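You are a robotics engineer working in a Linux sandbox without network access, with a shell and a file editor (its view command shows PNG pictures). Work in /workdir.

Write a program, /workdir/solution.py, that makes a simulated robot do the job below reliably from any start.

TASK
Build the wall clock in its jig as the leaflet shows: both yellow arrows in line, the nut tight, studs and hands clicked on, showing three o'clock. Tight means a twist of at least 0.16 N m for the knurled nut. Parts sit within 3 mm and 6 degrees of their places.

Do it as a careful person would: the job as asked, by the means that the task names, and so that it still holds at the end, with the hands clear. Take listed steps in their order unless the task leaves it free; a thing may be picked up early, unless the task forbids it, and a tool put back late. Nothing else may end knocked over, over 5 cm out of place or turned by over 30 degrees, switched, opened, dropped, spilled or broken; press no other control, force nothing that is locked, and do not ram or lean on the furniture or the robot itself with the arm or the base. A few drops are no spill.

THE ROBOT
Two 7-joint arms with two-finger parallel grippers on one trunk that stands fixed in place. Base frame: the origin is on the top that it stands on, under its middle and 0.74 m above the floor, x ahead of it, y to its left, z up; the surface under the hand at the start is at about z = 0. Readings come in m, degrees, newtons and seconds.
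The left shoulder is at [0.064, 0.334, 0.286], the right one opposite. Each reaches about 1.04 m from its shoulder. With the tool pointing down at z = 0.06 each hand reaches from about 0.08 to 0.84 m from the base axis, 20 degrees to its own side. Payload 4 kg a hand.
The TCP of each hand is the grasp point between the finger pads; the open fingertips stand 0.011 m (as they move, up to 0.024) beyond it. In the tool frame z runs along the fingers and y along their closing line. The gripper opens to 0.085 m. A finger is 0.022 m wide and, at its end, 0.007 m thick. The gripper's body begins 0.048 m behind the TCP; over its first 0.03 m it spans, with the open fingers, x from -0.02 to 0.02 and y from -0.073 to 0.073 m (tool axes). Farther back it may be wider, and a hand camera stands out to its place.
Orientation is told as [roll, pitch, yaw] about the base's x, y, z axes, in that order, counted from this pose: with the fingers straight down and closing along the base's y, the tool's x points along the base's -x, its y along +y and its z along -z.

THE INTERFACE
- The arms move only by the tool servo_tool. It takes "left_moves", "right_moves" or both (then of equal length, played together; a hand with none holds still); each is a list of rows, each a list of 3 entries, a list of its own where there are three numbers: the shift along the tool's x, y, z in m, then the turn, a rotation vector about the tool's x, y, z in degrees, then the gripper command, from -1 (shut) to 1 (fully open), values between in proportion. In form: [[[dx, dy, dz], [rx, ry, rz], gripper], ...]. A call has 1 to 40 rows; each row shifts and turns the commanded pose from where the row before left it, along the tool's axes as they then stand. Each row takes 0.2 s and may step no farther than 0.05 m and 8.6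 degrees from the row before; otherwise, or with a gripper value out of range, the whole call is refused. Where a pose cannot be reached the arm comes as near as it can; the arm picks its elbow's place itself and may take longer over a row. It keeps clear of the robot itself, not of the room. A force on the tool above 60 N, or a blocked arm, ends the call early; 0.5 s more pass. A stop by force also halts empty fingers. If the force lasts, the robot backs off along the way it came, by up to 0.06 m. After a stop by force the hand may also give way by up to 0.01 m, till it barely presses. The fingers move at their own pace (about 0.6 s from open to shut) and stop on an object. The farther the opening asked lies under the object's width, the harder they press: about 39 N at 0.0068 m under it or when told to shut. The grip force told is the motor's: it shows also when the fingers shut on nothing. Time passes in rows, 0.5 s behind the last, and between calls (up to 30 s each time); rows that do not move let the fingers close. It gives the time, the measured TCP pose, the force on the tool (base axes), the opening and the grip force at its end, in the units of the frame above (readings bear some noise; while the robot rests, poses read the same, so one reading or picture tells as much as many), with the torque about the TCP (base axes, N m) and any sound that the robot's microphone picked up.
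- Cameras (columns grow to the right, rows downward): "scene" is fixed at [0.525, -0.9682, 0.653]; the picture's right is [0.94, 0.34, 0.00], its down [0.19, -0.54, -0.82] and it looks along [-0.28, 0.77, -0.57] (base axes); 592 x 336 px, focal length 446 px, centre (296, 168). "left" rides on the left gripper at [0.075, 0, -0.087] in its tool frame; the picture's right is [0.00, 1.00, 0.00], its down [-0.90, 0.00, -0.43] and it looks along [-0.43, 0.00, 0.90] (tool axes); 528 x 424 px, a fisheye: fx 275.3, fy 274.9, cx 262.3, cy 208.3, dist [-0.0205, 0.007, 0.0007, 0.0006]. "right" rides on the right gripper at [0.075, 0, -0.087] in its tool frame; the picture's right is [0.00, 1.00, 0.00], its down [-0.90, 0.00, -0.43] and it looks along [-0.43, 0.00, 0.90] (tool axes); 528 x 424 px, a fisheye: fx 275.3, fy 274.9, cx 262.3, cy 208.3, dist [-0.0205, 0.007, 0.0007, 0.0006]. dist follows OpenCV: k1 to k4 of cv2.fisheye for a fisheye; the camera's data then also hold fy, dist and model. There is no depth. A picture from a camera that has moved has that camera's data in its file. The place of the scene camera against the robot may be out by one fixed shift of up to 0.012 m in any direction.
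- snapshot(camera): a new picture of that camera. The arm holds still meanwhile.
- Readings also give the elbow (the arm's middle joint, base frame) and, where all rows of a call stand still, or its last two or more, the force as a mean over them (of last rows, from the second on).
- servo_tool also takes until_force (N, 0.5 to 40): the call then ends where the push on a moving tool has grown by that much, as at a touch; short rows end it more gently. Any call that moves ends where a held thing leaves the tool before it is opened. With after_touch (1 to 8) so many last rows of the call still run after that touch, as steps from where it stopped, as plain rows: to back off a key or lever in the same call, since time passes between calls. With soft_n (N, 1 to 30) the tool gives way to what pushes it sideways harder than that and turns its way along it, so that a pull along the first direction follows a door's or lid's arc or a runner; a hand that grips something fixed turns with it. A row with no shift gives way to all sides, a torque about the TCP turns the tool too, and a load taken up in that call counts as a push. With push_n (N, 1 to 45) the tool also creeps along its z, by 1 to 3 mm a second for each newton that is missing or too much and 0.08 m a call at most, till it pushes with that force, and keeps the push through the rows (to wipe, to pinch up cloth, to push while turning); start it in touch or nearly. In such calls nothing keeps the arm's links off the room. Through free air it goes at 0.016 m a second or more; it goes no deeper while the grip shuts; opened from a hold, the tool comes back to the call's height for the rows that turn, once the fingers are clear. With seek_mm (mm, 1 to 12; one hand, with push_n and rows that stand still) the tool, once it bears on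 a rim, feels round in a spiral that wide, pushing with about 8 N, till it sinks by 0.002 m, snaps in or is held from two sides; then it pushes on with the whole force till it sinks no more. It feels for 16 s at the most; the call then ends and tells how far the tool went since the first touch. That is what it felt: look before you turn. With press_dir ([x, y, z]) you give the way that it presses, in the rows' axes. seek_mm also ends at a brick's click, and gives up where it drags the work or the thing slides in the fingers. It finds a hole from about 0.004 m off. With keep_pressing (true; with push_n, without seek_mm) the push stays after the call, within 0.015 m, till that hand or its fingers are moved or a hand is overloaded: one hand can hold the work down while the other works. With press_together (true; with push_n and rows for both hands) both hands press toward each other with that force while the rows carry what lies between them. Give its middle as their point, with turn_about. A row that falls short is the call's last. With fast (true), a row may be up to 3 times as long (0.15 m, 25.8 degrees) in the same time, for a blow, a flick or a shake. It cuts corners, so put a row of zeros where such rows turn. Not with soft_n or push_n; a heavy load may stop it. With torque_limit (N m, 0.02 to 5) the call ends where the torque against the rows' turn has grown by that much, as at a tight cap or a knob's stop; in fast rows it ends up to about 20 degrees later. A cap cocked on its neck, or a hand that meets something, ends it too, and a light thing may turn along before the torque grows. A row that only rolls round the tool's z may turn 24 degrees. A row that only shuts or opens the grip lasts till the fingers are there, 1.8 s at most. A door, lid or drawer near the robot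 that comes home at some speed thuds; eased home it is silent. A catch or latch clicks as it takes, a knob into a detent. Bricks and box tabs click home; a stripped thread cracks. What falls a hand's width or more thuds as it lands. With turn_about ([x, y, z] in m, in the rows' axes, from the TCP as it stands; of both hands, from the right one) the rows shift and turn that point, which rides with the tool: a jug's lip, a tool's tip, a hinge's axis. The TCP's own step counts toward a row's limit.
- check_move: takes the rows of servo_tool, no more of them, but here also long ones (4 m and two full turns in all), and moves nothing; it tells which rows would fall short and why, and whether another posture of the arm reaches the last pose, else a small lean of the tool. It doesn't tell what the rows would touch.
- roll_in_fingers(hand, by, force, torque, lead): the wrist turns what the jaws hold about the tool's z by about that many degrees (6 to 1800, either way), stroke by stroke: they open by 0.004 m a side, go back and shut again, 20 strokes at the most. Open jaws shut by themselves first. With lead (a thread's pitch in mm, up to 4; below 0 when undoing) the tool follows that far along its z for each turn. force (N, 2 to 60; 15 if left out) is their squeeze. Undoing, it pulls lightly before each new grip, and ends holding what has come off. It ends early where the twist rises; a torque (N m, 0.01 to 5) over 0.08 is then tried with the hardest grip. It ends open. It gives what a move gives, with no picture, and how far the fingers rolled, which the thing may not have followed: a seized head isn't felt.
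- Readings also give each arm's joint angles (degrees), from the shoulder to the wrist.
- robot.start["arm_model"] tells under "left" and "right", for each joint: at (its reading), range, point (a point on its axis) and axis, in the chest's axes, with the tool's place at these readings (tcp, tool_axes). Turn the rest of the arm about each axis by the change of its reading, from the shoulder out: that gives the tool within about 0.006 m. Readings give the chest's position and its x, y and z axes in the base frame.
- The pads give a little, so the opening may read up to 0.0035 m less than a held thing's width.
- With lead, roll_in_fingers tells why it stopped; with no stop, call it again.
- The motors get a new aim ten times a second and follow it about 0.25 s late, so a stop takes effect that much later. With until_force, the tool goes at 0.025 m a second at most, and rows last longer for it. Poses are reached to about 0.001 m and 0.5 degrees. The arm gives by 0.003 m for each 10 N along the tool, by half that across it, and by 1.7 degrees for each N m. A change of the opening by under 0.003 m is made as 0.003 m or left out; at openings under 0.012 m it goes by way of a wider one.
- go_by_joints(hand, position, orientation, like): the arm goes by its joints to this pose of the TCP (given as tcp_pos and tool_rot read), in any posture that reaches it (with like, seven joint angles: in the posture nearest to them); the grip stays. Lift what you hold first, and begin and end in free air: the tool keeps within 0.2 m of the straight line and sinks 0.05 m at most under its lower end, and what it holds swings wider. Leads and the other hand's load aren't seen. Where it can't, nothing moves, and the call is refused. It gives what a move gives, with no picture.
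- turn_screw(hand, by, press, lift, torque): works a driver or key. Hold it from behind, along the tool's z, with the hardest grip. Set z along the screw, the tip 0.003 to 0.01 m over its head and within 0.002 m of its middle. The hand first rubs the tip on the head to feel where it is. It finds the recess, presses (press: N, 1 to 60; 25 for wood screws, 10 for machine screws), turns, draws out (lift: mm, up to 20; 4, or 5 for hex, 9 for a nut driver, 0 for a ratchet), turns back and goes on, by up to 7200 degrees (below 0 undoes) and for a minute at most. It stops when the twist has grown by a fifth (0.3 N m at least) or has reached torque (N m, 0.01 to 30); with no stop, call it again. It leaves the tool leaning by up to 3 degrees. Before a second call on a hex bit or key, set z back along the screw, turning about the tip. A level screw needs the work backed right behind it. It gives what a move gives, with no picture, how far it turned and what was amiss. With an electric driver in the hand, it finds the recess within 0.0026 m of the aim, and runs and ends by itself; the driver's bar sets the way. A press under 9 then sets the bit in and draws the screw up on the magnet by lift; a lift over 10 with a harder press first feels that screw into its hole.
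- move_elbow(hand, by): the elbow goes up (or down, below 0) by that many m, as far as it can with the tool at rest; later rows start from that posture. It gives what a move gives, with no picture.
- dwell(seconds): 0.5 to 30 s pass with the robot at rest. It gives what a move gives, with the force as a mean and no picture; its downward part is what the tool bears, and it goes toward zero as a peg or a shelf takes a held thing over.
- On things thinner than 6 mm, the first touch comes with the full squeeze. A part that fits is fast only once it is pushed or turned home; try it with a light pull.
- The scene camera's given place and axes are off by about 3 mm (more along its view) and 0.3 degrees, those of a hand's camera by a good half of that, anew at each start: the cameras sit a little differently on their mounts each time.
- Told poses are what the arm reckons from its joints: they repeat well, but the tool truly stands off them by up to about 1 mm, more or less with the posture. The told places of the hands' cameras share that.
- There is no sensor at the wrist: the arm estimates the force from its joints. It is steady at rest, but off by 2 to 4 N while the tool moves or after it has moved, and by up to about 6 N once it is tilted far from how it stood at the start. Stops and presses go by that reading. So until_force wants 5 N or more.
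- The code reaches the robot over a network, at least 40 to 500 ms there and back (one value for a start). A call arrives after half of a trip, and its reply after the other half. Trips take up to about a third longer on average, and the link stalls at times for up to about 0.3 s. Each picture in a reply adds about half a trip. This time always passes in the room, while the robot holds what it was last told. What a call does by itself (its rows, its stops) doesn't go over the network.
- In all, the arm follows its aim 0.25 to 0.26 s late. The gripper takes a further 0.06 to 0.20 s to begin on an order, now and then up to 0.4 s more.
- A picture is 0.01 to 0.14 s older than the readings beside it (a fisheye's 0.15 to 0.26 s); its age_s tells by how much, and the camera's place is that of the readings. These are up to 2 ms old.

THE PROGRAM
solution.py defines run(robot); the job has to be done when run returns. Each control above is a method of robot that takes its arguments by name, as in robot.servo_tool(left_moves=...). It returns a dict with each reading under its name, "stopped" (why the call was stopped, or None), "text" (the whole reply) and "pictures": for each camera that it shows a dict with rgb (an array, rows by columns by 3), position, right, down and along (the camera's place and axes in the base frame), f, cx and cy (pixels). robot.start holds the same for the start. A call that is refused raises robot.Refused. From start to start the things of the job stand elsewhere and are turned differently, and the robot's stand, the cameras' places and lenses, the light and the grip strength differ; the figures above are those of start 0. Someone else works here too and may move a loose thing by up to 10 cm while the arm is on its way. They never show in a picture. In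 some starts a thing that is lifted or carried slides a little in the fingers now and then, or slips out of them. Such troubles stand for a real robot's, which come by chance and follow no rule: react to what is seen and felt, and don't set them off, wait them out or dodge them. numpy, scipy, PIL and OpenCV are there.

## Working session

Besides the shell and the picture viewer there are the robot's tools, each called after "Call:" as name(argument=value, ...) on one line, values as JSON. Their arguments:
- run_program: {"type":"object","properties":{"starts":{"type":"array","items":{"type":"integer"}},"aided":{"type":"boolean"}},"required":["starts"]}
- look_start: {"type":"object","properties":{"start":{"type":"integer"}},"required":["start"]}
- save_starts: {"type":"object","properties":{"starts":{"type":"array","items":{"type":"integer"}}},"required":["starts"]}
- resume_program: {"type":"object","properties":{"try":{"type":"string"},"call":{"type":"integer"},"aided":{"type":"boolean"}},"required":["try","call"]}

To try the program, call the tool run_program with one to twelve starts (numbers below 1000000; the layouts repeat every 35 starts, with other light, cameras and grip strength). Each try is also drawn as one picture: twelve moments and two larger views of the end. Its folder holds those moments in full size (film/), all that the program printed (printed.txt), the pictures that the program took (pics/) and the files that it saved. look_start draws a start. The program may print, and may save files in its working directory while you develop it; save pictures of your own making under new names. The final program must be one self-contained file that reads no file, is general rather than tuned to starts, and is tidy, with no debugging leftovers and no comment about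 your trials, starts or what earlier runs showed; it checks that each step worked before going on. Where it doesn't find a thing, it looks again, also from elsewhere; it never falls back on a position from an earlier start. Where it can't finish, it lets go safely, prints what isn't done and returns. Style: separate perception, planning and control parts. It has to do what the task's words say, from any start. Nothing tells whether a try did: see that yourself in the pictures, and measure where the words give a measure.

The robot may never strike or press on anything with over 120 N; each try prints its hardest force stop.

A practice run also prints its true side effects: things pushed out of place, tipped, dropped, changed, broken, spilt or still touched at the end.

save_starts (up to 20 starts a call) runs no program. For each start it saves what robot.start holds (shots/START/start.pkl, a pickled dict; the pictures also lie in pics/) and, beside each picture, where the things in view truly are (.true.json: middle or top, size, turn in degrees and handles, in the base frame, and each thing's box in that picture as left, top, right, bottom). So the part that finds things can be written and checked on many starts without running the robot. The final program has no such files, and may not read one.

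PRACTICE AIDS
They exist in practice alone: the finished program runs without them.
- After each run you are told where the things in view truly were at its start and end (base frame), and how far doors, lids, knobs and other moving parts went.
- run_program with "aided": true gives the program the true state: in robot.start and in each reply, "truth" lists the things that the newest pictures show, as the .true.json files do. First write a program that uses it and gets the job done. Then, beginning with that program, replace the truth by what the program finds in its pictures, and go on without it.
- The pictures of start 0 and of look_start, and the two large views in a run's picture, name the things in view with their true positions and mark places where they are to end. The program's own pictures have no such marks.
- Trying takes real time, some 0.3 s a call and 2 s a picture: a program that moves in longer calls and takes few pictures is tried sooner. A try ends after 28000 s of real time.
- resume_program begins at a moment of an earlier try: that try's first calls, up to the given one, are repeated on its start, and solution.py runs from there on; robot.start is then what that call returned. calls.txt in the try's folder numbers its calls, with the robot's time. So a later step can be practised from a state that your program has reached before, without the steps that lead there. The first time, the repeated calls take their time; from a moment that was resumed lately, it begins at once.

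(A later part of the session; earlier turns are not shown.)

Call:
run_program(starts=[105,106,107,108,109,110,111,112,113,114,115,116], aided=true)

```text
start 105: the program ran to its end; ended at 1923 s after 985 calls; force stops 0; side effects: none; picture: runs/032_start105/film.png
truly, at the start (base frame, m): clock movement middle [0.059, -0.157, 0.026], turned -17.0 degrees; rubber washer middle [0.356, -0.302, 0.019], turned -45.0 degrees; poured disc middle [0.214, 0.066, 0.057], turned -20.0 degrees; steel washer middle [0.392, -0.339, 0.019], turned -45.0 degrees; knurled nut middle [0.467, -0.342, 0.012], turned 41.0 degrees; hour hand middle [0.408, -0.296, 0.022], turned -51.0 degrees; minute hand middle [0.471, -0.287, 0.018], turned -135.0 degrees; gold hour stud middle [0.26, -0.408, 0.008], turned -149.0 degrees; white hour stud middle [0.216, -0.215, 0.006], turned -86.0 degrees; white hour stud middle [0.629, -0.381, 0.006], turned 169.0 degrees; gold hour stud middle [0.204, -0.339, 0.008], turned 172.0 degrees; white hour stud middle [0.434, -0.006, 0.006], turned 36.0 degrees; white hour stud middle [0.321, -0.37, 0.006], turned -72.0 degrees; gold hour stud middle [0.687, -0.23, 0.008], turned -142.0 degrees; white hour stud middle [0.691, -0.112, 0.006], turned 11.0 degrees; white hour stud middle [0.574, -0.308, 0.006], turned -75.0 degrees
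truly, at the end (base frame, m): poured disc middle [0.324, -0.129, 0.059], turned -46.0 degrees; knurled nut middle [0.324, -0.129, 0.071], turned 41.0 degrees; hour hand middle [0.338, -0.143, 0.08], turned -46.0 degrees; minute hand middle [0.344, -0.107, 0.088], turned -41.0 degrees; gold hour stud middle [0.273, -0.075, 0.067], turned -160.0 degrees; white hour stud middle [0.345, -0.058, 0.067], turned 176.0 degrees; white hour stud middle [0.307, -0.057, 0.067], turned -103.0 degrees; gold hour stud middle [0.378, -0.078, 0.067], turned -163.0 degrees; white hour stud middle [0.303, -0.2, 0.067], turned -48.0 degrees; white hour stud middle [0.342, -0.201, 0.067], turned -37.0 degrees; gold hour stud middle [0.375, -0.183, 0.067], turned -130.0 degrees; white hour stud middle [0.253, -0.108, 0.067], turned -112.0 degrees; white hour stud middle [0.396, -0.112, 0.067], turned -61.0 degrees; gold hour stud middle [0.271, -0.18, 0.067], turned 78.0 degrees; white hour stud middle [0.252, -0.146, 0.067], turned -46.0 degrees; white hour stud middle [0.395, -0.15, 0.067], turned 180.0 degrees

start 106: the program ran to its end; ended at 490 s after 268 calls; force stops 0; side effects: pc stud7 is still touched; picture: runs/032_start106/film.png
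truly, at the start (base frame, m): clock movement middle [0.103, -0.088, 0.026], turned 122.0 degrees; rubber washer middle [0.356, -0.302, 0.019], turned -45.0 degrees; poured disc middle [0.214, 0.066, 0.057], turned -20.0 degrees; steel washer middle [0.392, -0.339, 0.019], turned -45.0 degrees; knurled nut middle [0.449, -0.366, 0.012], turned 39.0 degrees; hour hand middle [0.409, -0.293, 0.022], turned -45.0 degrees; minute hand middle [0.43, -0.272, 0.019], turned -136.0 degrees; gold hour stud middle [0.573, -0.337, 0.008], turned -54.0 degrees; white hour stud middle [0.465, -0.502, 0.006], turned -140.0 degrees; white hour stud middle [0.439, -0.069, 0.006], turned -3.0 degrees; gold hour stud middle [0.588, -0.376, 0.008], turned -129.0 degrees; white hour stud middle [0.323, -0.365, 0.006], turned 33.0 degrees; white hour stud middle [0.265, -0.417, 0.006], turned -58.0 degrees; gold hour stud middle [0.274, -0.244, 0.008], turned 27.0 degrees; white hour stud middle [0.402, -0.21, 0.008], turned 11.0 degrees; white hour stud middle [0.352, 0.012, 0.006], turned -167.0 degrees
truly, at the end (base frame, m): clock movement middle [0.103, -0.088, 0.026], turned 122.0 degrees; rubber washer middle [0.356, -0.302, 0.019], turned -45.0 degrees; poured disc middle [0.214, 0.066, 0.057], turned -20.0 degrees; steel washer middle [0.392, -0.339, 0.019], turned -45.0 degrees; knurled nut middle [0.449, -0.366, 0.012], turned 39.0 degrees; hour hand middle [0.409, -0.293, 0.022], turned -45.0 degrees; minute hand middle [0.43, -0.272, 0.019], turned -136.0 degrees; gold hour stud middle [0.573, -0.337, 0.008], turned -54.0 degrees; white hour stud middle [0.465, -0.502, 0.006], turned -140.0 degrees; white hour stud middle [0.439, -0.069, 0.006], turned -3.0 degrees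; gold hour stud middle [0.588, -0.376, 0.008], turned -129.0 degrees; white hour stud middle [0.323, -0.365, 0.006], turned 33.0 degrees; white hour stud middle [0.265, -0.417, 0.006], turned -58.0 degrees; gold hour stud middle [0.274, -0.244, 0.008], turned 27.0 degrees; white hour stud middle [0.303, -0.146, 0.182], turned 122.0 degrees; white hour stud middle [0.352, 0.012, 0.006], turned -167.0 degrees

start 107: the program ran to its end; ended at 667 s after 273 calls; force stops 0; side effects: none; picture: runs/032_start107/film.png
truly, at the start (base frame, m): clock movement middle [0.062, -0.203, 0.026], turned 128.0 degrees; rubber washer middle [0.32, -0.267, 0.019], turned -45.0 degrees; poured disc middle [0.179, 0.101, 0.057], turned -20.0 degrees; steel washer middle [0.357, -0.303, 0.019], turned -45.0 degrees; knurled nut middle [0.408, -0.313, 0.012], turned 29.0 degrees; hour hand middle [0.374, -0.258, 0.022], turned -45.0 degrees; minute hand middle [0.425, -0.264, 0.018], turned -134.0 degrees; gold hour stud middle [0.553, -0.282, 0.008], turned -147.0 degrees; white hour stud middle [0.209, -0.279, 0.006], turned 154.0 degrees; white hour stud middle [0.16, -0.296, 0.006], turned -179.0 degrees; gold hour stud middle [0.261, -0.155, 0.014], turned -122.0 degrees; white hour stud middle [0.249, -0.035, 0.012], turned -31.0 degrees; white hour stud middle [0.413, -0.04, 0.006], turned -95.0 degrees; gold hour stud middle [0.287, 0.069, 0.008], turned 148.0 degrees; white hour stud middle [0.088, -0.049, 0.006], turned 100.0 degrees; white hour stud middle [0.233, -0.207, 0.006], turned 40.0 degrees
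truly, at the end (base frame, m): clock movement middle [0.062, -0.203, 0.026], turned 128.0 degrees; rubber washer middle [0.32, -0.267, 0.019], turned -45.0 degrees; poured disc middle [0.179, 0.101, 0.057], turned -20.0 degrees; steel washer middle [0.357, -0.303, 0.019], turned -45.0 degrees; knurled nut middle [0.408, -0.313, 0.012], turned 29.0 degrees; hour hand middle [0.374, -0.258, 0.022], turned -45.0 degrees; minute hand middle [0.425, -0.264, 0.018], turned -134.0 degrees; gold hour stud middle [0.553, -0.282, 0.008], turned -147.0 degrees; white hour stud middle [0.209, -0.279, 0.006], turned 154.0 degrees; white hour stud middle [0.16, -0.296, 0.006], turned -179.0 degrees; gold hour stud middle [0.261, -0.155, 0.014], turned -122.0 degrees; white hour stud middle [0.256, -0.024, 0.012], turned 47.0 degrees; white hour stud middle [0.413, -0.04, 0.006], turned -95.0 degrees; gold hour stud middle [0.287, 0.069, 0.008], turned 148.0 degrees; white hour stud middle [0.088, -0.049, 0.006], turned 100.0 degrees; white hour stud middle [0.233, -0.207, 0.006], turned 40.0 degrees

start 108: the program ran to its end; ended at 2907 s after 1211 calls; force stops 0; side effects: pc stud8 is still touched; picture: runs/032_start108/film.png
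truly, at the start (base frame, m): clock movement middle [0.141, -0.153, 0.026], turned -87.0 degrees; rubber washer middle [0.32, -0.267, 0.019], turned -45.0 degrees; poured disc middle [0.179, 0.101, 0.057], turned -20.0 degrees; steel washer middle [0.368, -0.315, 0.014], turned -42.0 degrees; knurled nut middle [0.413, -0.327, 0.012], turned 45.0 degrees; hour hand middle [0.374, -0.258, 0.022], turned -45.0 degrees; minute hand middle [0.425, -0.243, 0.028], turned -140.0 degrees; gold hour stud middle [0.492, -0.379, 0.008], turned 12.0 degrees; white hour stud middle [0.657, -0.107, 0.006], turned -175.0 degrees; white hour stud middle [0.603, -0.244, 0.006], turned 138.0 degrees; gold hour stud middle [0.322, -0.356, 0.008], turned 150.0 degrees; white hour stud middle [0.534, -0.265, 0.006], turned -17.0 degrees; white hour stud middle [0.225, -0.206, 0.006], turned -120.0 degrees; gold hour stud middle [0.221, -0.273, 0.008], turned 90.0 degrees; white hour stud middle [0.62, -0.125, 0.006], turned 167.0 degrees; white hour stud middle [0.597, -0.189, 0.006], turned -78.0 degrees
truly, at the end (base frame, m): clock movement middle [0.295, -0.087, 0.066], turned -46.0 degrees; poured disc middle [0.288, -0.093, 0.059], turned -48.0 degrees; knurled nut middle [0.288, -0.093, 0.071], turned 42.0 degrees; hour hand middle [0.374, -0.258, 0.022], turned -45.0 degrees; minute hand middle [0.425, -0.243, 0.028], turned -140.0 degrees; gold hour stud middle [0.338, -0.148, 0.067], turned 23.0 degrees; white hour stud middle [0.266, -0.164, 0.067], turned -113.0 degrees; white hour stud middle [0.361, -0.077, 0.067], turned -139.0 degrees; gold hour stud middle [0.343, -0.043, 0.067], turned -172.0 degrees; white hour stud middle [0.359, -0.116, 0.067], turned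 122.0 degrees; white hour stud middle [0.216, -0.109, 0.067], turned -11.0 degrees; gold hour stud middle [0.239, -0.039, 0.067], turned 91.0 degrees; white hour stud middle [0.62, -0.125, 0.006], turned 167.0 degrees; white hour stud middle [0.303, -0.124, 0.181], turned -159.0 degrees; gold hour stud middle [0.234, -0.143, 0.067], turned 173.0 degrees; white hour stud middle [0.304, -0.166, 0.067], turned 168.0 degrees

start 109: the program ran to its end; ended at 1831 s after 911 calls; force stops 0; side effects: none; picture: runs/032_start109/film.png
truly, at the start (base frame, m): clock movement middle [0.141, -0.123, 0.026], turned 61.0 degrees; rubber washer middle [0.356, -0.302, 0.019], turned -45.0 degrees; poured disc middle [0.214, 0.066, 0.057], turned -20.0 degrees; steel washer middle [0.392, -0.339, 0.019], turned -45.0 degrees; knurled nut middle [0.429, -0.375, 0.022], turned 45.0 degrees; hour hand middle [0.409, -0.293, 0.022], turned -45.0 degrees; minute hand middle [0.458, -0.292, 0.022], turned -126.0 degrees; gold hour stud middle [0.255, -0.249, 0.008], turned -152.0 degrees; white hour stud middle [0.538, -0.397, 0.006], turned 33.0 degrees; white hour stud middle [0.441, -0.085, 0.006], turned 40.0 degrees; gold hour stud middle [0.659, -0.25, 0.008], turned -29.0 degrees; white hour stud middle [0.353, 0.045, 0.006], turned -29.0 degrees; white hour stud middle [0.369, 0.012, 0.006], turned -50.0 degrees; gold hour stud middle [0.631, -0.352, 0.008], turned -172.0 degrees; white hour stud middle [0.579, -0.301, 0.006], turned -164.0 degrees; white hour stud middle [0.223, -0.2, 0.006], turned 53.0 degrees
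truly, at the end (base frame, m): clock movement middle [0.33, -0.122, 0.066], turned -45.0 degrees; poured disc middle [0.324, -0.128, 0.059], turned -46.0 degrees; steel washer middle [0.324, -0.128, 0.067], turned -20.0 degrees; knurled nut middle [0.324, -0.128, 0.071], turned 0.0 degrees; hour hand middle [0.339, -0.141, 0.08], turned -41.0 degrees; minute hand middle [0.345, -0.108, 0.088], turned -47.0 degrees; gold hour stud middle [0.375, -0.182, 0.067], turned -133.0 degrees; white hour stud middle [0.395, -0.149, 0.067], turned 70.0 degrees; white hour stud middle [0.306, -0.057, 0.067], turned -115.0 degrees; gold hour stud middle [0.377, -0.077, 0.067], turned -17.0 degrees; white hour stud middle [0.344, -0.057, 0.067], turned 157.0 degrees; white hour stud middle [0.303, -0.2, 0.067], turned 99.0 degrees; gold hour stud middle [0.271, -0.18, 0.067], turned -167.0 degrees; white hour stud middle [0.342, -0.2, 0.067], turned -131.0 degrees; white hour stud middle [0.252, -0.146, 0.067], turned -152.0 degrees; gold hour stud middle [0.272, -0.075, 0.067], turned 67.0 degrees

start 110: the program ran to its end; ended at 1969 s after 934 calls; force stops 0; side effects: none; picture: runs/032_start110/film.png
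truly, at the start (base frame, m): clock movement middle [0.147, -0.151, 0.026], turned 71.0 degrees; rubber washer middle [0.356, -0.302, 0.019], turned -45.0 degrees; poured disc middle [0.214, 0.066, 0.057], turned -20.0 degrees; steel washer middle [0.38, -0.347, 0.014], turned -45.0 degrees; knurled nut middle [0.428, -0.376, 0.022], turned 48.0 degrees; hour hand middle [0.409, -0.293, 0.022], turned -45.0 degrees; minute hand middle [0.45, -0.286, 0.026], turned -130.0 degrees; gold hour stud middle [0.307, 0.012, 0.008], turned 150.0 degrees; white hour stud middle [0.697, -0.284, 0.006], turned 29.0 degrees; white hour stud middle [0.459, -0.073, 0.006], turned -134.0 degrees; gold hour stud middle [0.36, -0.002, 0.008], turned 172.0 degrees; white hour stud middle [0.324, -0.243, 0.006], turned 161.0 degrees; white hour stud middle [0.168, -0.251, 0.006], turned 179.0 degrees; gold hour stud middle [0.329, -0.356, 0.008], turned -152.0 degrees; white hour stud middle [0.351, -0.226, 0.006], turned 12.0 degrees; white hour stud middle [0.514, -0.365, 0.006], turned 148.0 degrees
truly, at the end (base frame, m): clock movement middle [0.331, -0.122, 0.066], turned -45.0 degrees; poured disc middle [0.325, -0.129, 0.059], turned -46.0 degrees; knurled nut middle [0.325, -0.129, 0.071], turned 56.0 degrees; hour hand middle [0.409, -0.293, 0.022], turned -45.0 degrees; minute hand middle [0.45, -0.286, 0.026], turned -130.0 degrees; gold hour stud middle [0.271, -0.18, 0.067], turned 132.0 degrees; white hour stud middle [0.396, -0.149, 0.067], turned 118.0 degrees; white hour stud middle [0.254, -0.11, 0.071], turned 119.0 degrees; gold hour stud middle [0.273, -0.075, 0.068], turned 170.0 degrees; white hour stud middle [0.396, -0.111, 0.067], turned -32.0 degrees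; white hour stud middle [0.115, -0.177, 0.006], turned 48.0 degrees; gold hour stud middle [0.376, -0.182, 0.067], turned -155.0 degrees; white hour stud middle [0.253, -0.147, 0.068], turned 105.0 degrees; white hour stud middle [0.342, -0.2, 0.067], turned -75.0 degrees; gold hour stud middle [0.378, -0.077, 0.067], turned 163.0 degrees; white hour stud middle [0.304, -0.2, 0.067], turned -151.0 degrees

start 111: the program ran to its end; ended at 2374 s after 954 calls; force stops 0; side effects: none; picture: runs/032_start111/film.png
truly, at the start (base frame, m): clock movement middle [0.123, -0.13, 0.026], turned -103.0 degrees; rubber washer middle [0.356, -0.302, 0.019], turned -45.0 degrees; poured disc middle [0.214, 0.066, 0.057], turned -20.0 degrees; steel washer middle [0.392, -0.339, 0.019], turned -45.0 degrees; knurled nut middle [0.444, -0.36, 0.012], turned 40.0 degrees; hour hand middle [0.409, -0.293, 0.022], turned -45.0 degrees; minute hand middle [0.452, -0.26, 0.02], turned 135.0 degrees; gold hour stud middle [0.539, -0.103, 0.008], turned -173.0 degrees; white hour stud middle [0.407, -0.191, 0.006], turned -36.0 degrees; white hour stud middle [0.496, -0.251, 0.013], turned 152.0 degrees; gold hour stud middle [0.247, -0.395, 0.008], turned -100.0 degrees; white hour stud middle [0.393, -0.109, 0.012], turned 46.0 degrees; white hour stud middle [0.257, -0.271, 0.006], turned -154.0 degrees; gold hour stud middle [0.298, -0.35, 0.008], turned -124.0 degrees; white hour stud middle [0.656, -0.282, 0.006], turned -55.0 degrees; white hour stud middle [0.229, -0.037, 0.006], turned -112.0 degrees
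truly, at the end (base frame, m): clock movement middle [0.331, -0.122, 0.066], turned -45.0 degrees; poured disc middle [0.324, -0.129, 0.059], turned -46.0 degrees; steel washer middle [0.324, -0.128, 0.067], turned -31.0 degrees; knurled nut middle [0.324, -0.129, 0.071], turned 43.0 degrees; hour hand middle [0.254, -0.278, 0.004], turned -20.0 degrees; minute hand middle [0.458, -0.257, 0.007], turned 28.0 degrees; gold hour stud middle [0.273, -0.076, 0.067], turned -151.0 degrees; white hour stud middle [0.417, -0.18, 0.006], turned -50.0 degrees; white hour stud middle [0.396, -0.111, 0.067], turned 166.0 degrees; gold hour stud middle [0.377, -0.077, 0.067], turned -113.0 degrees; white hour stud middle [0.253, -0.108, 0.067], turned 20.0 degrees; gold hour stud middle [0.376, -0.182, 0.067], turned -142.0 degrees; white hour stud middle [0.395, -0.149, 0.067], turned -104.0 degrees; white hour stud middle [0.342, -0.201, 0.067], turned -56.0 degrees; gold hour stud middle [0.271, -0.18, 0.067], turned -76.0 degrees; white hour stud middle [0.252, -0.147, 0.067], turned -165.0 degrees

start 112: the program ran to its end; ended at 1971 s after 840 calls; force stops 0; side effects: none; picture: runs/032_start112/film.png
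truly, at the start (base frame, m): clock movement middle [0.131, -0.164, 0.026], turned -50.0 degrees; rubber washer middle [0.356, -0.302, 0.019], turned -45.0 degrees; poured disc middle [0.214, 0.066, 0.057], turned -20.0 degrees; steel washer middle [0.392, -0.339, 0.019], turned -45.0 degrees; knurled nut middle [0.438, -0.362, 0.017], turned 47.0 degrees; hour hand middle [0.409, -0.293, 0.022], turned -45.0 degrees; minute hand middle [0.441, -0.26, 0.022], turned -130.0 degrees; gold hour stud middle [0.375, 0.019, 0.008], turned -165.0 degrees; white hour stud middle [0.296, -0.343, 0.006], turned -7.0 degrees; white hour stud middle [0.446, -0.071, 0.006], turned 92.0 degrees; gold hour stud middle [0.307, -0.003, 0.008], turned -26.0 degrees; white hour stud middle [0.233, -0.404, 0.006], turned -133.0 degrees; white hour stud middle [0.211, -0.195, 0.006], turned 47.0 degrees; gold hour stud middle [0.621, -0.279, 0.008], turned 94.0 degrees; white hour stud middle [0.395, -0.181, 0.012], turned 69.0 degrees; white hour stud middle [0.499, -0.385, 0.006], turned -29.0 degrees
truly, at the end (base frame, m): poured disc middle [0.323, -0.128, 0.059], turned -46.0 degrees; knurled nut middle [0.323, -0.128, 0.071], turned 96.0 degrees; hour hand middle [0.337, -0.143, 0.08], turned -47.0 degrees; minute hand middle [0.347, -0.111, 0.088], turned -53.0 degrees; gold hour stud middle [0.272, -0.075, 0.067], turned 178.0 degrees; white hour stud middle [0.251, -0.146, 0.067], turned -77.0 degrees; white hour stud middle [0.306, -0.056, 0.067], turned -6.0 degrees; gold hour stud middle [0.377, -0.077, 0.067], turned -37.0 degrees; white hour stud middle [0.395, -0.111, 0.067], turned 108.0 degrees; white hour stud middle [0.252, -0.107, 0.067], turned 157.0 degrees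; gold hour stud middle [0.374, -0.182, 0.067], turned 121.0 degrees; white hour stud middle [0.302, -0.199, 0.067], turned 155.0 degrees; white hour stud middle [0.394, -0.149, 0.067], turned 113.0 degrees; gold hour stud middle [0.27, -0.179, 0.067], turned -127.0 degrees; white hour stud middle [0.341, -0.2, 0.067], turned -32.0 degrees; white hour stud middle [0.344, -0.057, 0.067], turned 17.0 degrees

start 113: the program ran to its end; ended at 1060 s after 444 calls; force stops 0; side effects: pc jig is still touched; pc stud9 is still touched; picture: runs/032_start113/film.png
truly, at the start (base frame, m): clock movement middle [0.174, -0.279, 0.026], turned -176.0 degrees; rubber washer middle [0.356, -0.302, 0.019], turned -45.0 degrees; poured disc middle [0.214, 0.066, 0.057], turned -20.0 degrees; steel washer middle [0.392, -0.339, 0.019], turned -45.0 degrees; knurled nut middle [0.449, -0.369, 0.012], turned 39.0 degrees; hour hand middle [0.421, -0.299, 0.021], turned -37.0 degrees; minute hand middle [0.463, -0.291, 0.022], turned -135.0 degrees; gold hour stud middle [0.518, -0.369, 0.008], turned 24.0 degrees; white hour stud middle [0.438, -0.089, 0.006], turned -85.0 degrees; white hour stud middle [0.568, -0.396, 0.006], turned -115.0 degrees; gold hour stud middle [0.298, -0.365, 0.008], turned -95.0 degrees; white hour stud middle [0.487, -0.077, 0.006], turned -171.0 degrees; white hour stud middle [0.2, -0.171, 0.006], turned 13.0 degrees; gold hour stud middle [0.434, -0.035, 0.008], turned -155.0 degrees; white hour stud middle [0.343, -0.389, 0.006], turned 24.0 degrees; white hour stud middle [0.36, -0.178, 0.012], turned 99.0 degrees
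truly, at the end (base frame, m): clock movement middle [0.174, -0.279, 0.026], turned -176.0 degrees; rubber washer middle [0.356, -0.302, 0.019], turned -45.0 degrees; poured disc middle [0.214, 0.066, 0.057], turned -20.0 degrees; steel washer middle [0.392, -0.339, 0.019], turned -45.0 degrees; knurled nut middle [0.449, -0.369, 0.012], turned 39.0 degrees; hour hand middle [0.421, -0.299, 0.021], turned -37.0 degrees; minute hand middle [0.463, -0.291, 0.022], turned -135.0 degrees; white hour stud middle [0.438, -0.089, 0.006], turned -85.0 degrees; gold hour stud middle [0.298, -0.365, 0.008], turned -95.0 degrees; white hour stud middle [0.2, -0.171, 0.006], turned 13.0 degrees; gold hour stud middle [0.434, -0.035, 0.008], turned -155.0 degrees; white hour stud middle [0.343, -0.389, 0.006], turned 24.0 degrees; white hour stud middle [0.349, -0.19, 0.012], turned -2.0 degrees; gold hour stud middle [0.283, -0.176, 0.017], turned -140.0 degrees; clock leaflet middle [0.539, 0.086, 0.133], turned -45.0 degrees

start 114: the program ran to its end; ended at 2859 s after 1201 calls; force stops 0; side effects: pc stud8 is still touched; picture: runs/032_start114/film.png
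truly, at the start (base frame, m): clock movement middle [0.086, 0.234, 0.026], turned 2.0 degrees; rubber washer middle [0.138, 0.035, 0.019], turned -90.0 degrees; poured disc middle [0.298, 0.395, 0.057], turned -65.0 degrees; steel washer middle [0.138, -0.017, 0.019], turned -90.0 degrees; knurled nut middle [0.163, -0.062, 0.012], turned -13.0 degrees; hour hand middle [0.182, 0.003, 0.022], turned -90.0 degrees; minute hand middle [0.239, -0.021, 0.012], turned -176.0 degrees; gold hour stud middle [0.405, 0.251, 0.008], turned 74.0 degrees; white hour stud middle [0.411, -0.091, 0.006], turned -166.0 degrees; white hour stud middle [0.107, 0.135, 0.006], turned -81.0 degrees; gold hour stud middle [0.485, -0.063, 0.008], turned 118.0 degrees; white hour stud middle [0.102, 0.102, 0.006], turned 26.0 degrees; white hour stud middle [0.149, 0.084, 0.006], turned 34.0 degrees; gold hour stud middle [0.201, -0.201, 0.008], turned 110.0 degrees; white hour stud middle [0.396, 0.155, 0.006], turned -55.0 degrees; white hour stud middle [0.017, 0.237, 0.006], turned -87.0 degrees
truly, at the end (base frame, m): clock movement middle [0.247, 0.179, 0.066], turned -90.0 degrees; poured disc middle [0.238, 0.179, 0.059], turned -92.0 degrees; steel washer middle [0.238, 0.179, 0.067], turned -92.0 degrees; knurled nut middle [0.238, 0.179, 0.071], turned -46.0 degrees; hour hand middle [0.182, 0.003, 0.022], turned -90.0 degrees; minute hand middle [0.248, -0.17, 0.004], turned -173.0 degrees; gold hour stud middle [0.312, 0.177, 0.067], turned 63.0 degrees; white hour stud middle [0.173, 0.144, 0.067], turned 145.0 degrees; white hour stud middle [0.277, 0.242, 0.067], turned 158.0 degrees; gold hour stud middle [0.24, 0.253, 0.067], turned 161.0 degrees; white hour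 stud middle [0.203, 0.245, 0.067], turned -68.0 degrees; white hour stud middle [0.175, 0.218, 0.067], turned -75.0 degrees; gold hour stud middle [0.164, 0.181, 0.067], turned 83.0 degrees; white hour stud middle [0.199, 0.116, 0.067], turned -67.0 degrees; white hour stud middle [0.213, 0.177, 0.182], turned 6.0 degrees; gold hour stud middle [0.236, 0.105, 0.067], turned 165.0 degrees

start 115: the program ran to its end; ended at 1744 s after 813 calls; force stops 0; side effects: pc stud8 is still touched; picture: runs/032_start115/film.png
truly, at the start (base frame, m): clock movement middle [0.16, -0.218, 0.026], turned 143.0 degrees; rubber washer middle [0.356, -0.302, 0.019], turned -45.0 degrees; poured disc middle [0.214, 0.066, 0.057], turned -20.0 degrees; steel washer middle [0.392, -0.339, 0.019], turned -45.0 degrees; knurled nut middle [0.473, -0.348, 0.012], turned 46.0 degrees; hour hand middle [0.414, -0.303, 0.022], turned -51.0 degrees; minute hand middle [0.444, -0.257, 0.019], turned -137.0 degrees; gold hour stud middle [0.239, -0.238, 0.008], turned 163.0 degrees; white hour stud middle [0.446, -0.123, 0.006], turned 46.0 degrees; white hour stud middle [0.347, -0.027, 0.006], turned 76.0 degrees; gold hour stud middle [0.232, -0.385, 0.008], turned -46.0 degrees; white hour stud middle [0.529, -0.358, 0.006], turned 128.0 degrees; white hour stud middle [0.443, -0.076, 0.006], turned -118.0 degrees; gold hour stud middle [0.29, -0.252, 0.008], turned -42.0 degrees; white hour stud middle [0.621, -0.338, 0.006], turned -168.0 degrees; white hour stud middle [0.479, -0.056, 0.006], turned -150.0 degrees
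truly, at the end (base frame, m): clock movement middle [0.33, -0.122, 0.066], turned -44.0 degrees; poured disc middle [0.324, -0.129, 0.059], turned -45.0 degrees; knurled nut middle [0.324, -0.129, 0.071], turned 44.0 degrees; hour hand middle [0.414, -0.303, 0.022], turned -51.0 degrees; minute hand middle [0.444, -0.257, 0.019], turned -137.0 degrees; gold hour stud middle [0.271, -0.181, 0.067], turned 161.0 degrees; white hour stud middle [0.343, -0.2, 0.067], turned 12.0 degrees; white hour stud middle [0.353, 0.021, 0.006], turned -130.0 degrees; gold hour stud middle [0.272, -0.076, 0.067], turned -68.0 degrees; white hour stud middle [0.396, -0.11, 0.067], turned 114.0 degrees; white hour stud middle [0.252, -0.147, 0.067], turned -159.0 degrees; gold hour stud middle [0.377, -0.077, 0.067], turned -21.0 degrees; white hour stud middle [0.395, -0.148, 0.067], turned -83.0 degrees; white hour stud middle [0.304, -0.101, 0.177], turned 96.0 degrees; gold hour stud middle [0.376, -0.181, 0.067], turned 6.0 degrees; white hour stud middle [0.203, -0.116, 0.006], turned 157.0 degrees

start 116: the program ran to its end; ended at 2254 s after 1011 calls; force stops 0; side effects: none; picture: runs/032_start116/film.png
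truly, at the start (base frame, m): clock movement middle [0.035, 0.136, 0.026], turned 174.0 degrees; rubber washer middle [0.138, 0.033, 0.019], turned -90.0 degrees; poured disc middle [0.298, 0.395, 0.057], turned -65.0 degrees; steel washer middle [0.124, -0.015, 0.015], turned -91.0 degrees; knurled nut middle [0.16, -0.069, 0.012], turned 14.0 degrees; hour hand middle [0.19, -0.009, 0.021], turned -85.0 degrees; minute hand middle [0.222, -0.006, 0.022], turned -180.0 degrees; gold hour stud middle [0.379, 0.143, 0.008], turned -109.0 degrees; white hour stud middle [0.433, -0.145, 0.006], turned -158.0 degrees; white hour stud middle [0.142, -0.138, 0.006], turned -2.0 degrees; gold hour stud middle [0.408, -0.083, 0.008], turned -50.0 degrees; white hour stud middle [0.101, 0.209, 0.006], turned 11.0 degrees; white hour stud middle [0.356, 0.108, 0.006], turned 19.0 degrees; gold hour stud middle [0.247, -0.166, 0.008], turned -111.0 degrees; white hour stud middle [-0.069, 0.082, 0.006], turned -49.0 degrees; white hour stud middle [0.094, 0.115, 0.006], turned 97.0 degrees
truly, at the end (base frame, m): poured disc middle [0.238, 0.18, 0.059], turned -92.0 degrees; knurled nut middle [0.238, 0.18, 0.071], turned 15.0 degrees; hour hand middle [0.238, 0.16, 0.08], turned -91.0 degrees; minute hand middle [0.268, 0.179, 0.088], turned -92.0 degrees; gold hour stud middle [0.164, 0.183, 0.067], turned -93.0 degrees; white hour stud middle [0.304, 0.215, 0.067], turned 142.0 degrees; white hour stud middle [0.301, 0.141, 0.067], turned 22.0 degrees; gold hour stud middle [0.236, 0.106, 0.067], turned -44.0 degrees; white hour stud middle [0.199, 0.117, 0.067], turned 79.0 degrees; white hour stud middle [0.176, 0.219, 0.067], turned 77.0 degrees; gold hour stud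 middle [0.241, 0.254, 0.067], turned -95.0 degrees; white hour stud middle [0.273, 0.115, 0.067], turned 1.0 degrees; white hour stud middle [0.278, 0.243, 0.067], turned -157.0 degrees; gold hour stud middle [0.312, 0.178, 0.067], turned -17.0 degrees; white hour stud middle [0.173, 0.145, 0.067], turned -22.0 degrees; white hour stud middle [0.204, 0.245, 0.067], turned -67.0 degrees
```

```bash
cd /workdir; for s in 105 106 107 108 109 110 111 112 113 114 115 116; do echo "--- $s"; grep -a '^!!' runs/032_start$s/log.txt | cut -c1-170 | uniq -c -w 40; done
```

```text
--- 105
      1 !! Setback: the movement isn't where it was. (call 218)
      1 !! Setback: the movement doesn't go onto its seat. (call 285)
      1 !! The clock is built. (call 979)
      1 !! END 1918.2 cpu 232.200059366 MB 180
--- 106
      1 !! Setback: the fingers missed the white stud. (call 244)
      5 !! Setback: the white stud can't be put down as it is held. (call 262)
      1 !! ABORT repeated
      1 !! END 485.4 cpu 122.991524773 MB 174
--- 107
      5 !! Setback: something is in the way at the white stud. (call 208)
      1 !! ABORT repeated
      1 !! END 663.1 cpu 245.174414471 MB 179
--- 108
      1 !! Setback: the disc doesn't sit right yet. (call 292)
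      1 !! Setback: the left arm didn't get through: out of reach. (call 472)
      1 !! Setback: the right arm didn't get through: stopped in row 6 (right hand): the held thing left the tool; the commanded pose is now the measured one. (call 579)
      1 !! Setback: the white stud isn't where it was. (call 591)
      1 !! Setback: the right arm didn't get through: stopped (right hand): the held thing left the tool; the commanded pose is now the measured one. (call 902)
      4 !! Setback: the white stud isn't where it was. (call 925)
      1 !! ABORT time
      1 !! END 2900.9 cpu 364.336348314 MB 182
--- 109
      1 !! Setback: the right arm didn't get through: stopped in row 2 (right hand): the held thing left the tool; the commanded pose is now the measured one. (call 335)
      1 !! The clock is built. (call 906)
      1 !! END 1826.2 cpu 206.839477844 MB 179
--- 110
      1 !! Setback: the white stud isn't where it was. (call 168)
      2 !! Setback: the right arm didn't get through: stopped in row 2 (right hand): the held thing left the tool; the commanded pose is now the measured one. (call 442)
      1 !! Setback: the white stud isn't where it was. (call 579)
      2 !! Setback: the left arm didn't get through: out of reach. (call 587)
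      5 !! Setback: the stud at 8 isn't felt down on its seat. (call 870)
      1 !! ABORT repeated
      1 !! END 1965.2 cpu 254.625741144 MB 176
--- 111
      1 !! Setback: the fingers missed the knurled nut. (call 342)
      1 !! Setback: the fingers missed the white stud. (call 541)
      1 !! Setback: the right arm didn't get through: stopped in row 17 (right hand): the held thing left the tool; the commanded pose is now the measured one. (call 805)
      5 !! Setback: no hand gets at the white stud. (call 874)
      1 !! ABORT repeated
      1 !! END 2360.0 cpu 381.165601356 MB 191
--- 112
      1 !! Setback: the fingers missed the gold stud. (call 344)
      1 !! The clock is built. (call 834)
      1 !! END 1963.8 cpu 198.03775809 MB 175
--- 113
      1 !! Setback: the white stud isn't where it was. (call 144)
      1 !! Setback: the fingers missed the gold stud. (call 334)
      6 !! Setback: the left arm didn't get through: stopped in row 2 (left hand): the arm was blocked (hand on something outside); the commanded pose is now the measured one. (c
      1 !! ABORT repeated
      1 !! END 1058.9 cpu 309.980106573 MB 181
--- 114
      1 !! Setback: something is in the way at the knurled nut. (call 310)
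      1 !! Setback: the white stud isn't where it was. (call 699)
      1 !! Setback: the fingers missed the white stud. (call 850)
      1 !! Setback: no hand gets at the white stud. (call 971)
      1 !! Setback: go_by_joints was refused: it found no way there; nothing moved. (call 1194)
      5 !! Setback: the white stud can't be put down as it is held. (call 1194)
      1 !! ABORT repeated
      1 !! END 2849.1 cpu 339.183790963 MB 186
--- 115
      1 !! Setback: the fingers missed the white stud. (call 228)
      1 !! Setback: the disc isn't where it should be. (call 319)
      1 !! Setback: go_by_joints was refused: it found no way there; nothing moved. (call 799)
      5 !! Setback: the white stud can't be put down as it is held. (call 800)
      1 !! ABORT repeated
      1 !! END 1730.8 cpu 214.952202491 MB 188
--- 116
      1 !! Setback: the rubber washer isn't felt down on its seat. (call 201)
      1 !! Setback: the knurled nut isn't where it was. (call 278)
      1 !! Setback: the right arm didn't get through: out of reach. (call 401)
      1 !! Setback: the white stud isn't where it was. (call 676)
      1 !! Setback: the fingers missed the white stud. (call 692)
      1 !! The clock is built. (call 1005)
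      1 !! END 2245.9 cpu 238.741334445 MB 187
```

View /workdir/runs/032_start105/film.png

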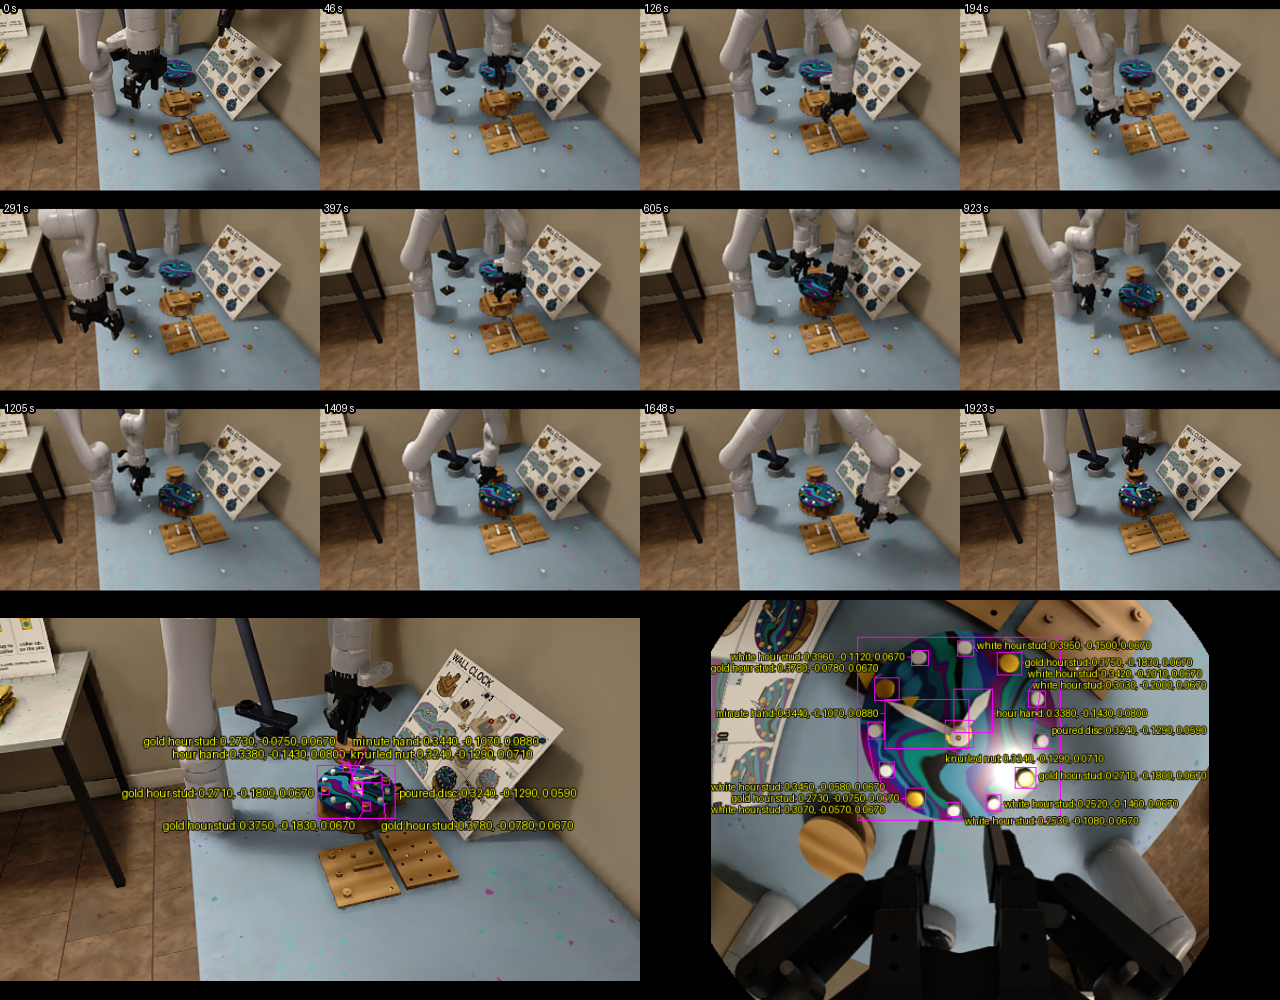

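```bash
cd /workdir && cat tools/ev.sh tools/lg.sh; for s in 106 107; do echo "--- $s"; grep -a '^[>!=]' runs/032_start$s/log.txt | grep -av '^> stock' | cut -c1-200 | tail -32; done
```

```text
#!/bin/bash
# ev.sh run [from-line-pattern] [n] [width]: events without the raw calls
grep -v '^ ' /workdir/runs/$1/log.txt | sed -E 's/ cpu [0-9.]+$//; s/ +/ /g; s/\[ /[/g' | awk -v p="${2:-.}" '$0~p{on=1} on' | head -${3:-60} | cut -c1-${4:-190}
#!/bin/bash
# lg.sh run [from-call]: short log
awk -v from="${2:-0}" '/^  #/{split($1,a,"#"); on=(a[2]+0>=from)} on||from==0{print}' /workdir/runs/$1/log.txt | grep -v 'snapshot' | sed -E "s/(left|right) joints allow a turn about the tool's z of: \[[^]]*\]( \| )?//g; s/ q=\[[^]]*\]//g; s/stopped in row ([0-9]+) \((left|right) hand\): the force on the tool changed by as much as was asked; the commanded pose now lies on the row's line, as far along as the tool got/STOP\1/g; s/servo_tool //; s/ +/ /g" | grep -v -E '^ TEXT ?(STOP[0-9]*)?$' | cut -c1-${3:-330}
--- 106
> inventory movement:1 minute hand:1 hour hand:1 knurled nut:1 rubber washer:1 steel washer:1 gold stud:4 white stud:8 disc:1 fixtures 4 cpu 105.4
> shove white stud@[  -4.3 -116.1   11.5] tilt 180 yaw -49.1 tr 0.47
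> shoved True cpu 3.0
> search white stud missing 1 spared 1
> move white stud@[   1.3 -116.7    8.1] tilt 0 yaw 164.1 tr 0.38 -> rest 0 left cost 0.7 slant 0 spare 6.0 w 11.8
> confirm v0238 True white stud@[   1.4 -116.3    8.1] tilt 0 yaw -163.8 tr 0.38 cpu 0.2
!! Setback: the fingers missed the white stud. (call 244)
> search white stud missing 1 spared 1
> move white stud@[   3.8 -111.6    9. ] tilt 109 yaw -100.3 tr 0.58 -> rest None right cost 4.8 slant 78 spare 3.5 w 11.8
> confirm v0257 True white stud@[   3.5 -111.8    9. ] tilt 109 yaw -99.1 tr 0.58 cpu 0.2
!! Setback: the white stud can't be put down as it is held. (call 262)
!! Setback: the white stud can't be put down as it is held. (call 263)
!! Setback: the white stud can't be put down as it is held. (call 264)
!! Setback: the white stud can't be put down as it is held. (call 265)
!! Setback: the white stud can't be put down as it is held. (call 265)
!! ABORT repeated
!! END 485.4 cpu 122.991524773 MB 174
--- 107
> confirm v0144 True gold stud@[78.6 30.6 11.7] tilt 0 yaw -22.3 tr 0.58 cpu 0.1
> search gold stud missing 0 spared 0
> move white stud@[-112.7   25.8    6. ] tilt 90 yaw -51.1 tr 0.56 -> rest None left cost 1.2 slant 90 spare 6.0 w 11.8
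> confirm v0165 True white stud@[-111.7   25.4    6. ] tilt 90 yaw -49.2 tr 0.56 cpu 0.2
> search white stud missing 0 spared 0
> shove gold stud@[-63.4 -24.7  11.7] tilt 0 yaw -42.4 tr 0.54
> shoved True cpu 5.1
> search gold stud missing 0 spared 0
> shove white stud@[12.3 68.2 11.1] tilt 90 yaw 103.5 tr 0.61
> shoved True cpu 0.6
> search white stud missing 0 spared 0
> move white stud@[25.6 70.1 11.1] tilt 90 yaw 82.6 tr 0.43 -> rest None left cost 3.4 slant 90 spare 2.0 w 15.5
> confirm v0205 True white stud@[25.6 70.1 11.1] tilt 90 yaw 82.6 tr 0.43 cpu 0.0
!! Setback: something is in the way at the white stud. (call 208)
> search white stud missing 0 spared 0
> move white stud@[25.6 70.6 11.1] tilt 90 yaw 92.6 tr 0.38 -> rest None left cost 4.9 slant 90 spare 3.5 w 15.5
> confirm v0224 True white stud@[26.7 70.5 11.1] tilt 90 yaw 91.5 tr 0.38 cpu 0.2
!! Setback: something is in the way at the white stud. (call 227)
> search white stud missing 0 spared 0
> move white stud@[25.9 70.7 11.1] tilt 90 yaw 93.1 tr 0.63 -> rest None left cost 4.8 slant 90 spare 3.5 w 15.5
> confirm v0238 True white stud@[26.7 70.8 11.1] tilt 90 yaw 92.1 tr 0.63 cpu 0.2
!! Setback: something is in the way at the white stud. (call 241)
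> search white stud missing 0 spared 0
> move white stud@[25.7 70.7 11.1] tilt 90 yaw 92.5 tr 0.61 -> rest None right cost 5.9 slant 90 spare 3.5 w 15.5
> confirm v0253 True white stud@[25.7 70.7 11.1] tilt 90 yaw 92.5 tr 0.61 cpu 0.0
!! Setback: something is in the way at the white stud. (call 256)
> search white stud missing 0 spared 0
> move white stud@[25.2 70.6 11.1] tilt 90 yaw 92.3 tr 0.44 -> rest None right cost 6.5 slant 90 spare 3.5 w 15.5
> confirm v0267 True white stud@[25.2 70.6 11.1] tilt 90 yaw 92.3 tr 0.44 cpu 0.0
!! Setback: something is in the way at the white stud. (call 270)
!! ABORT repeated
!! END 663.1 cpu 245.174414471 MB 179
```

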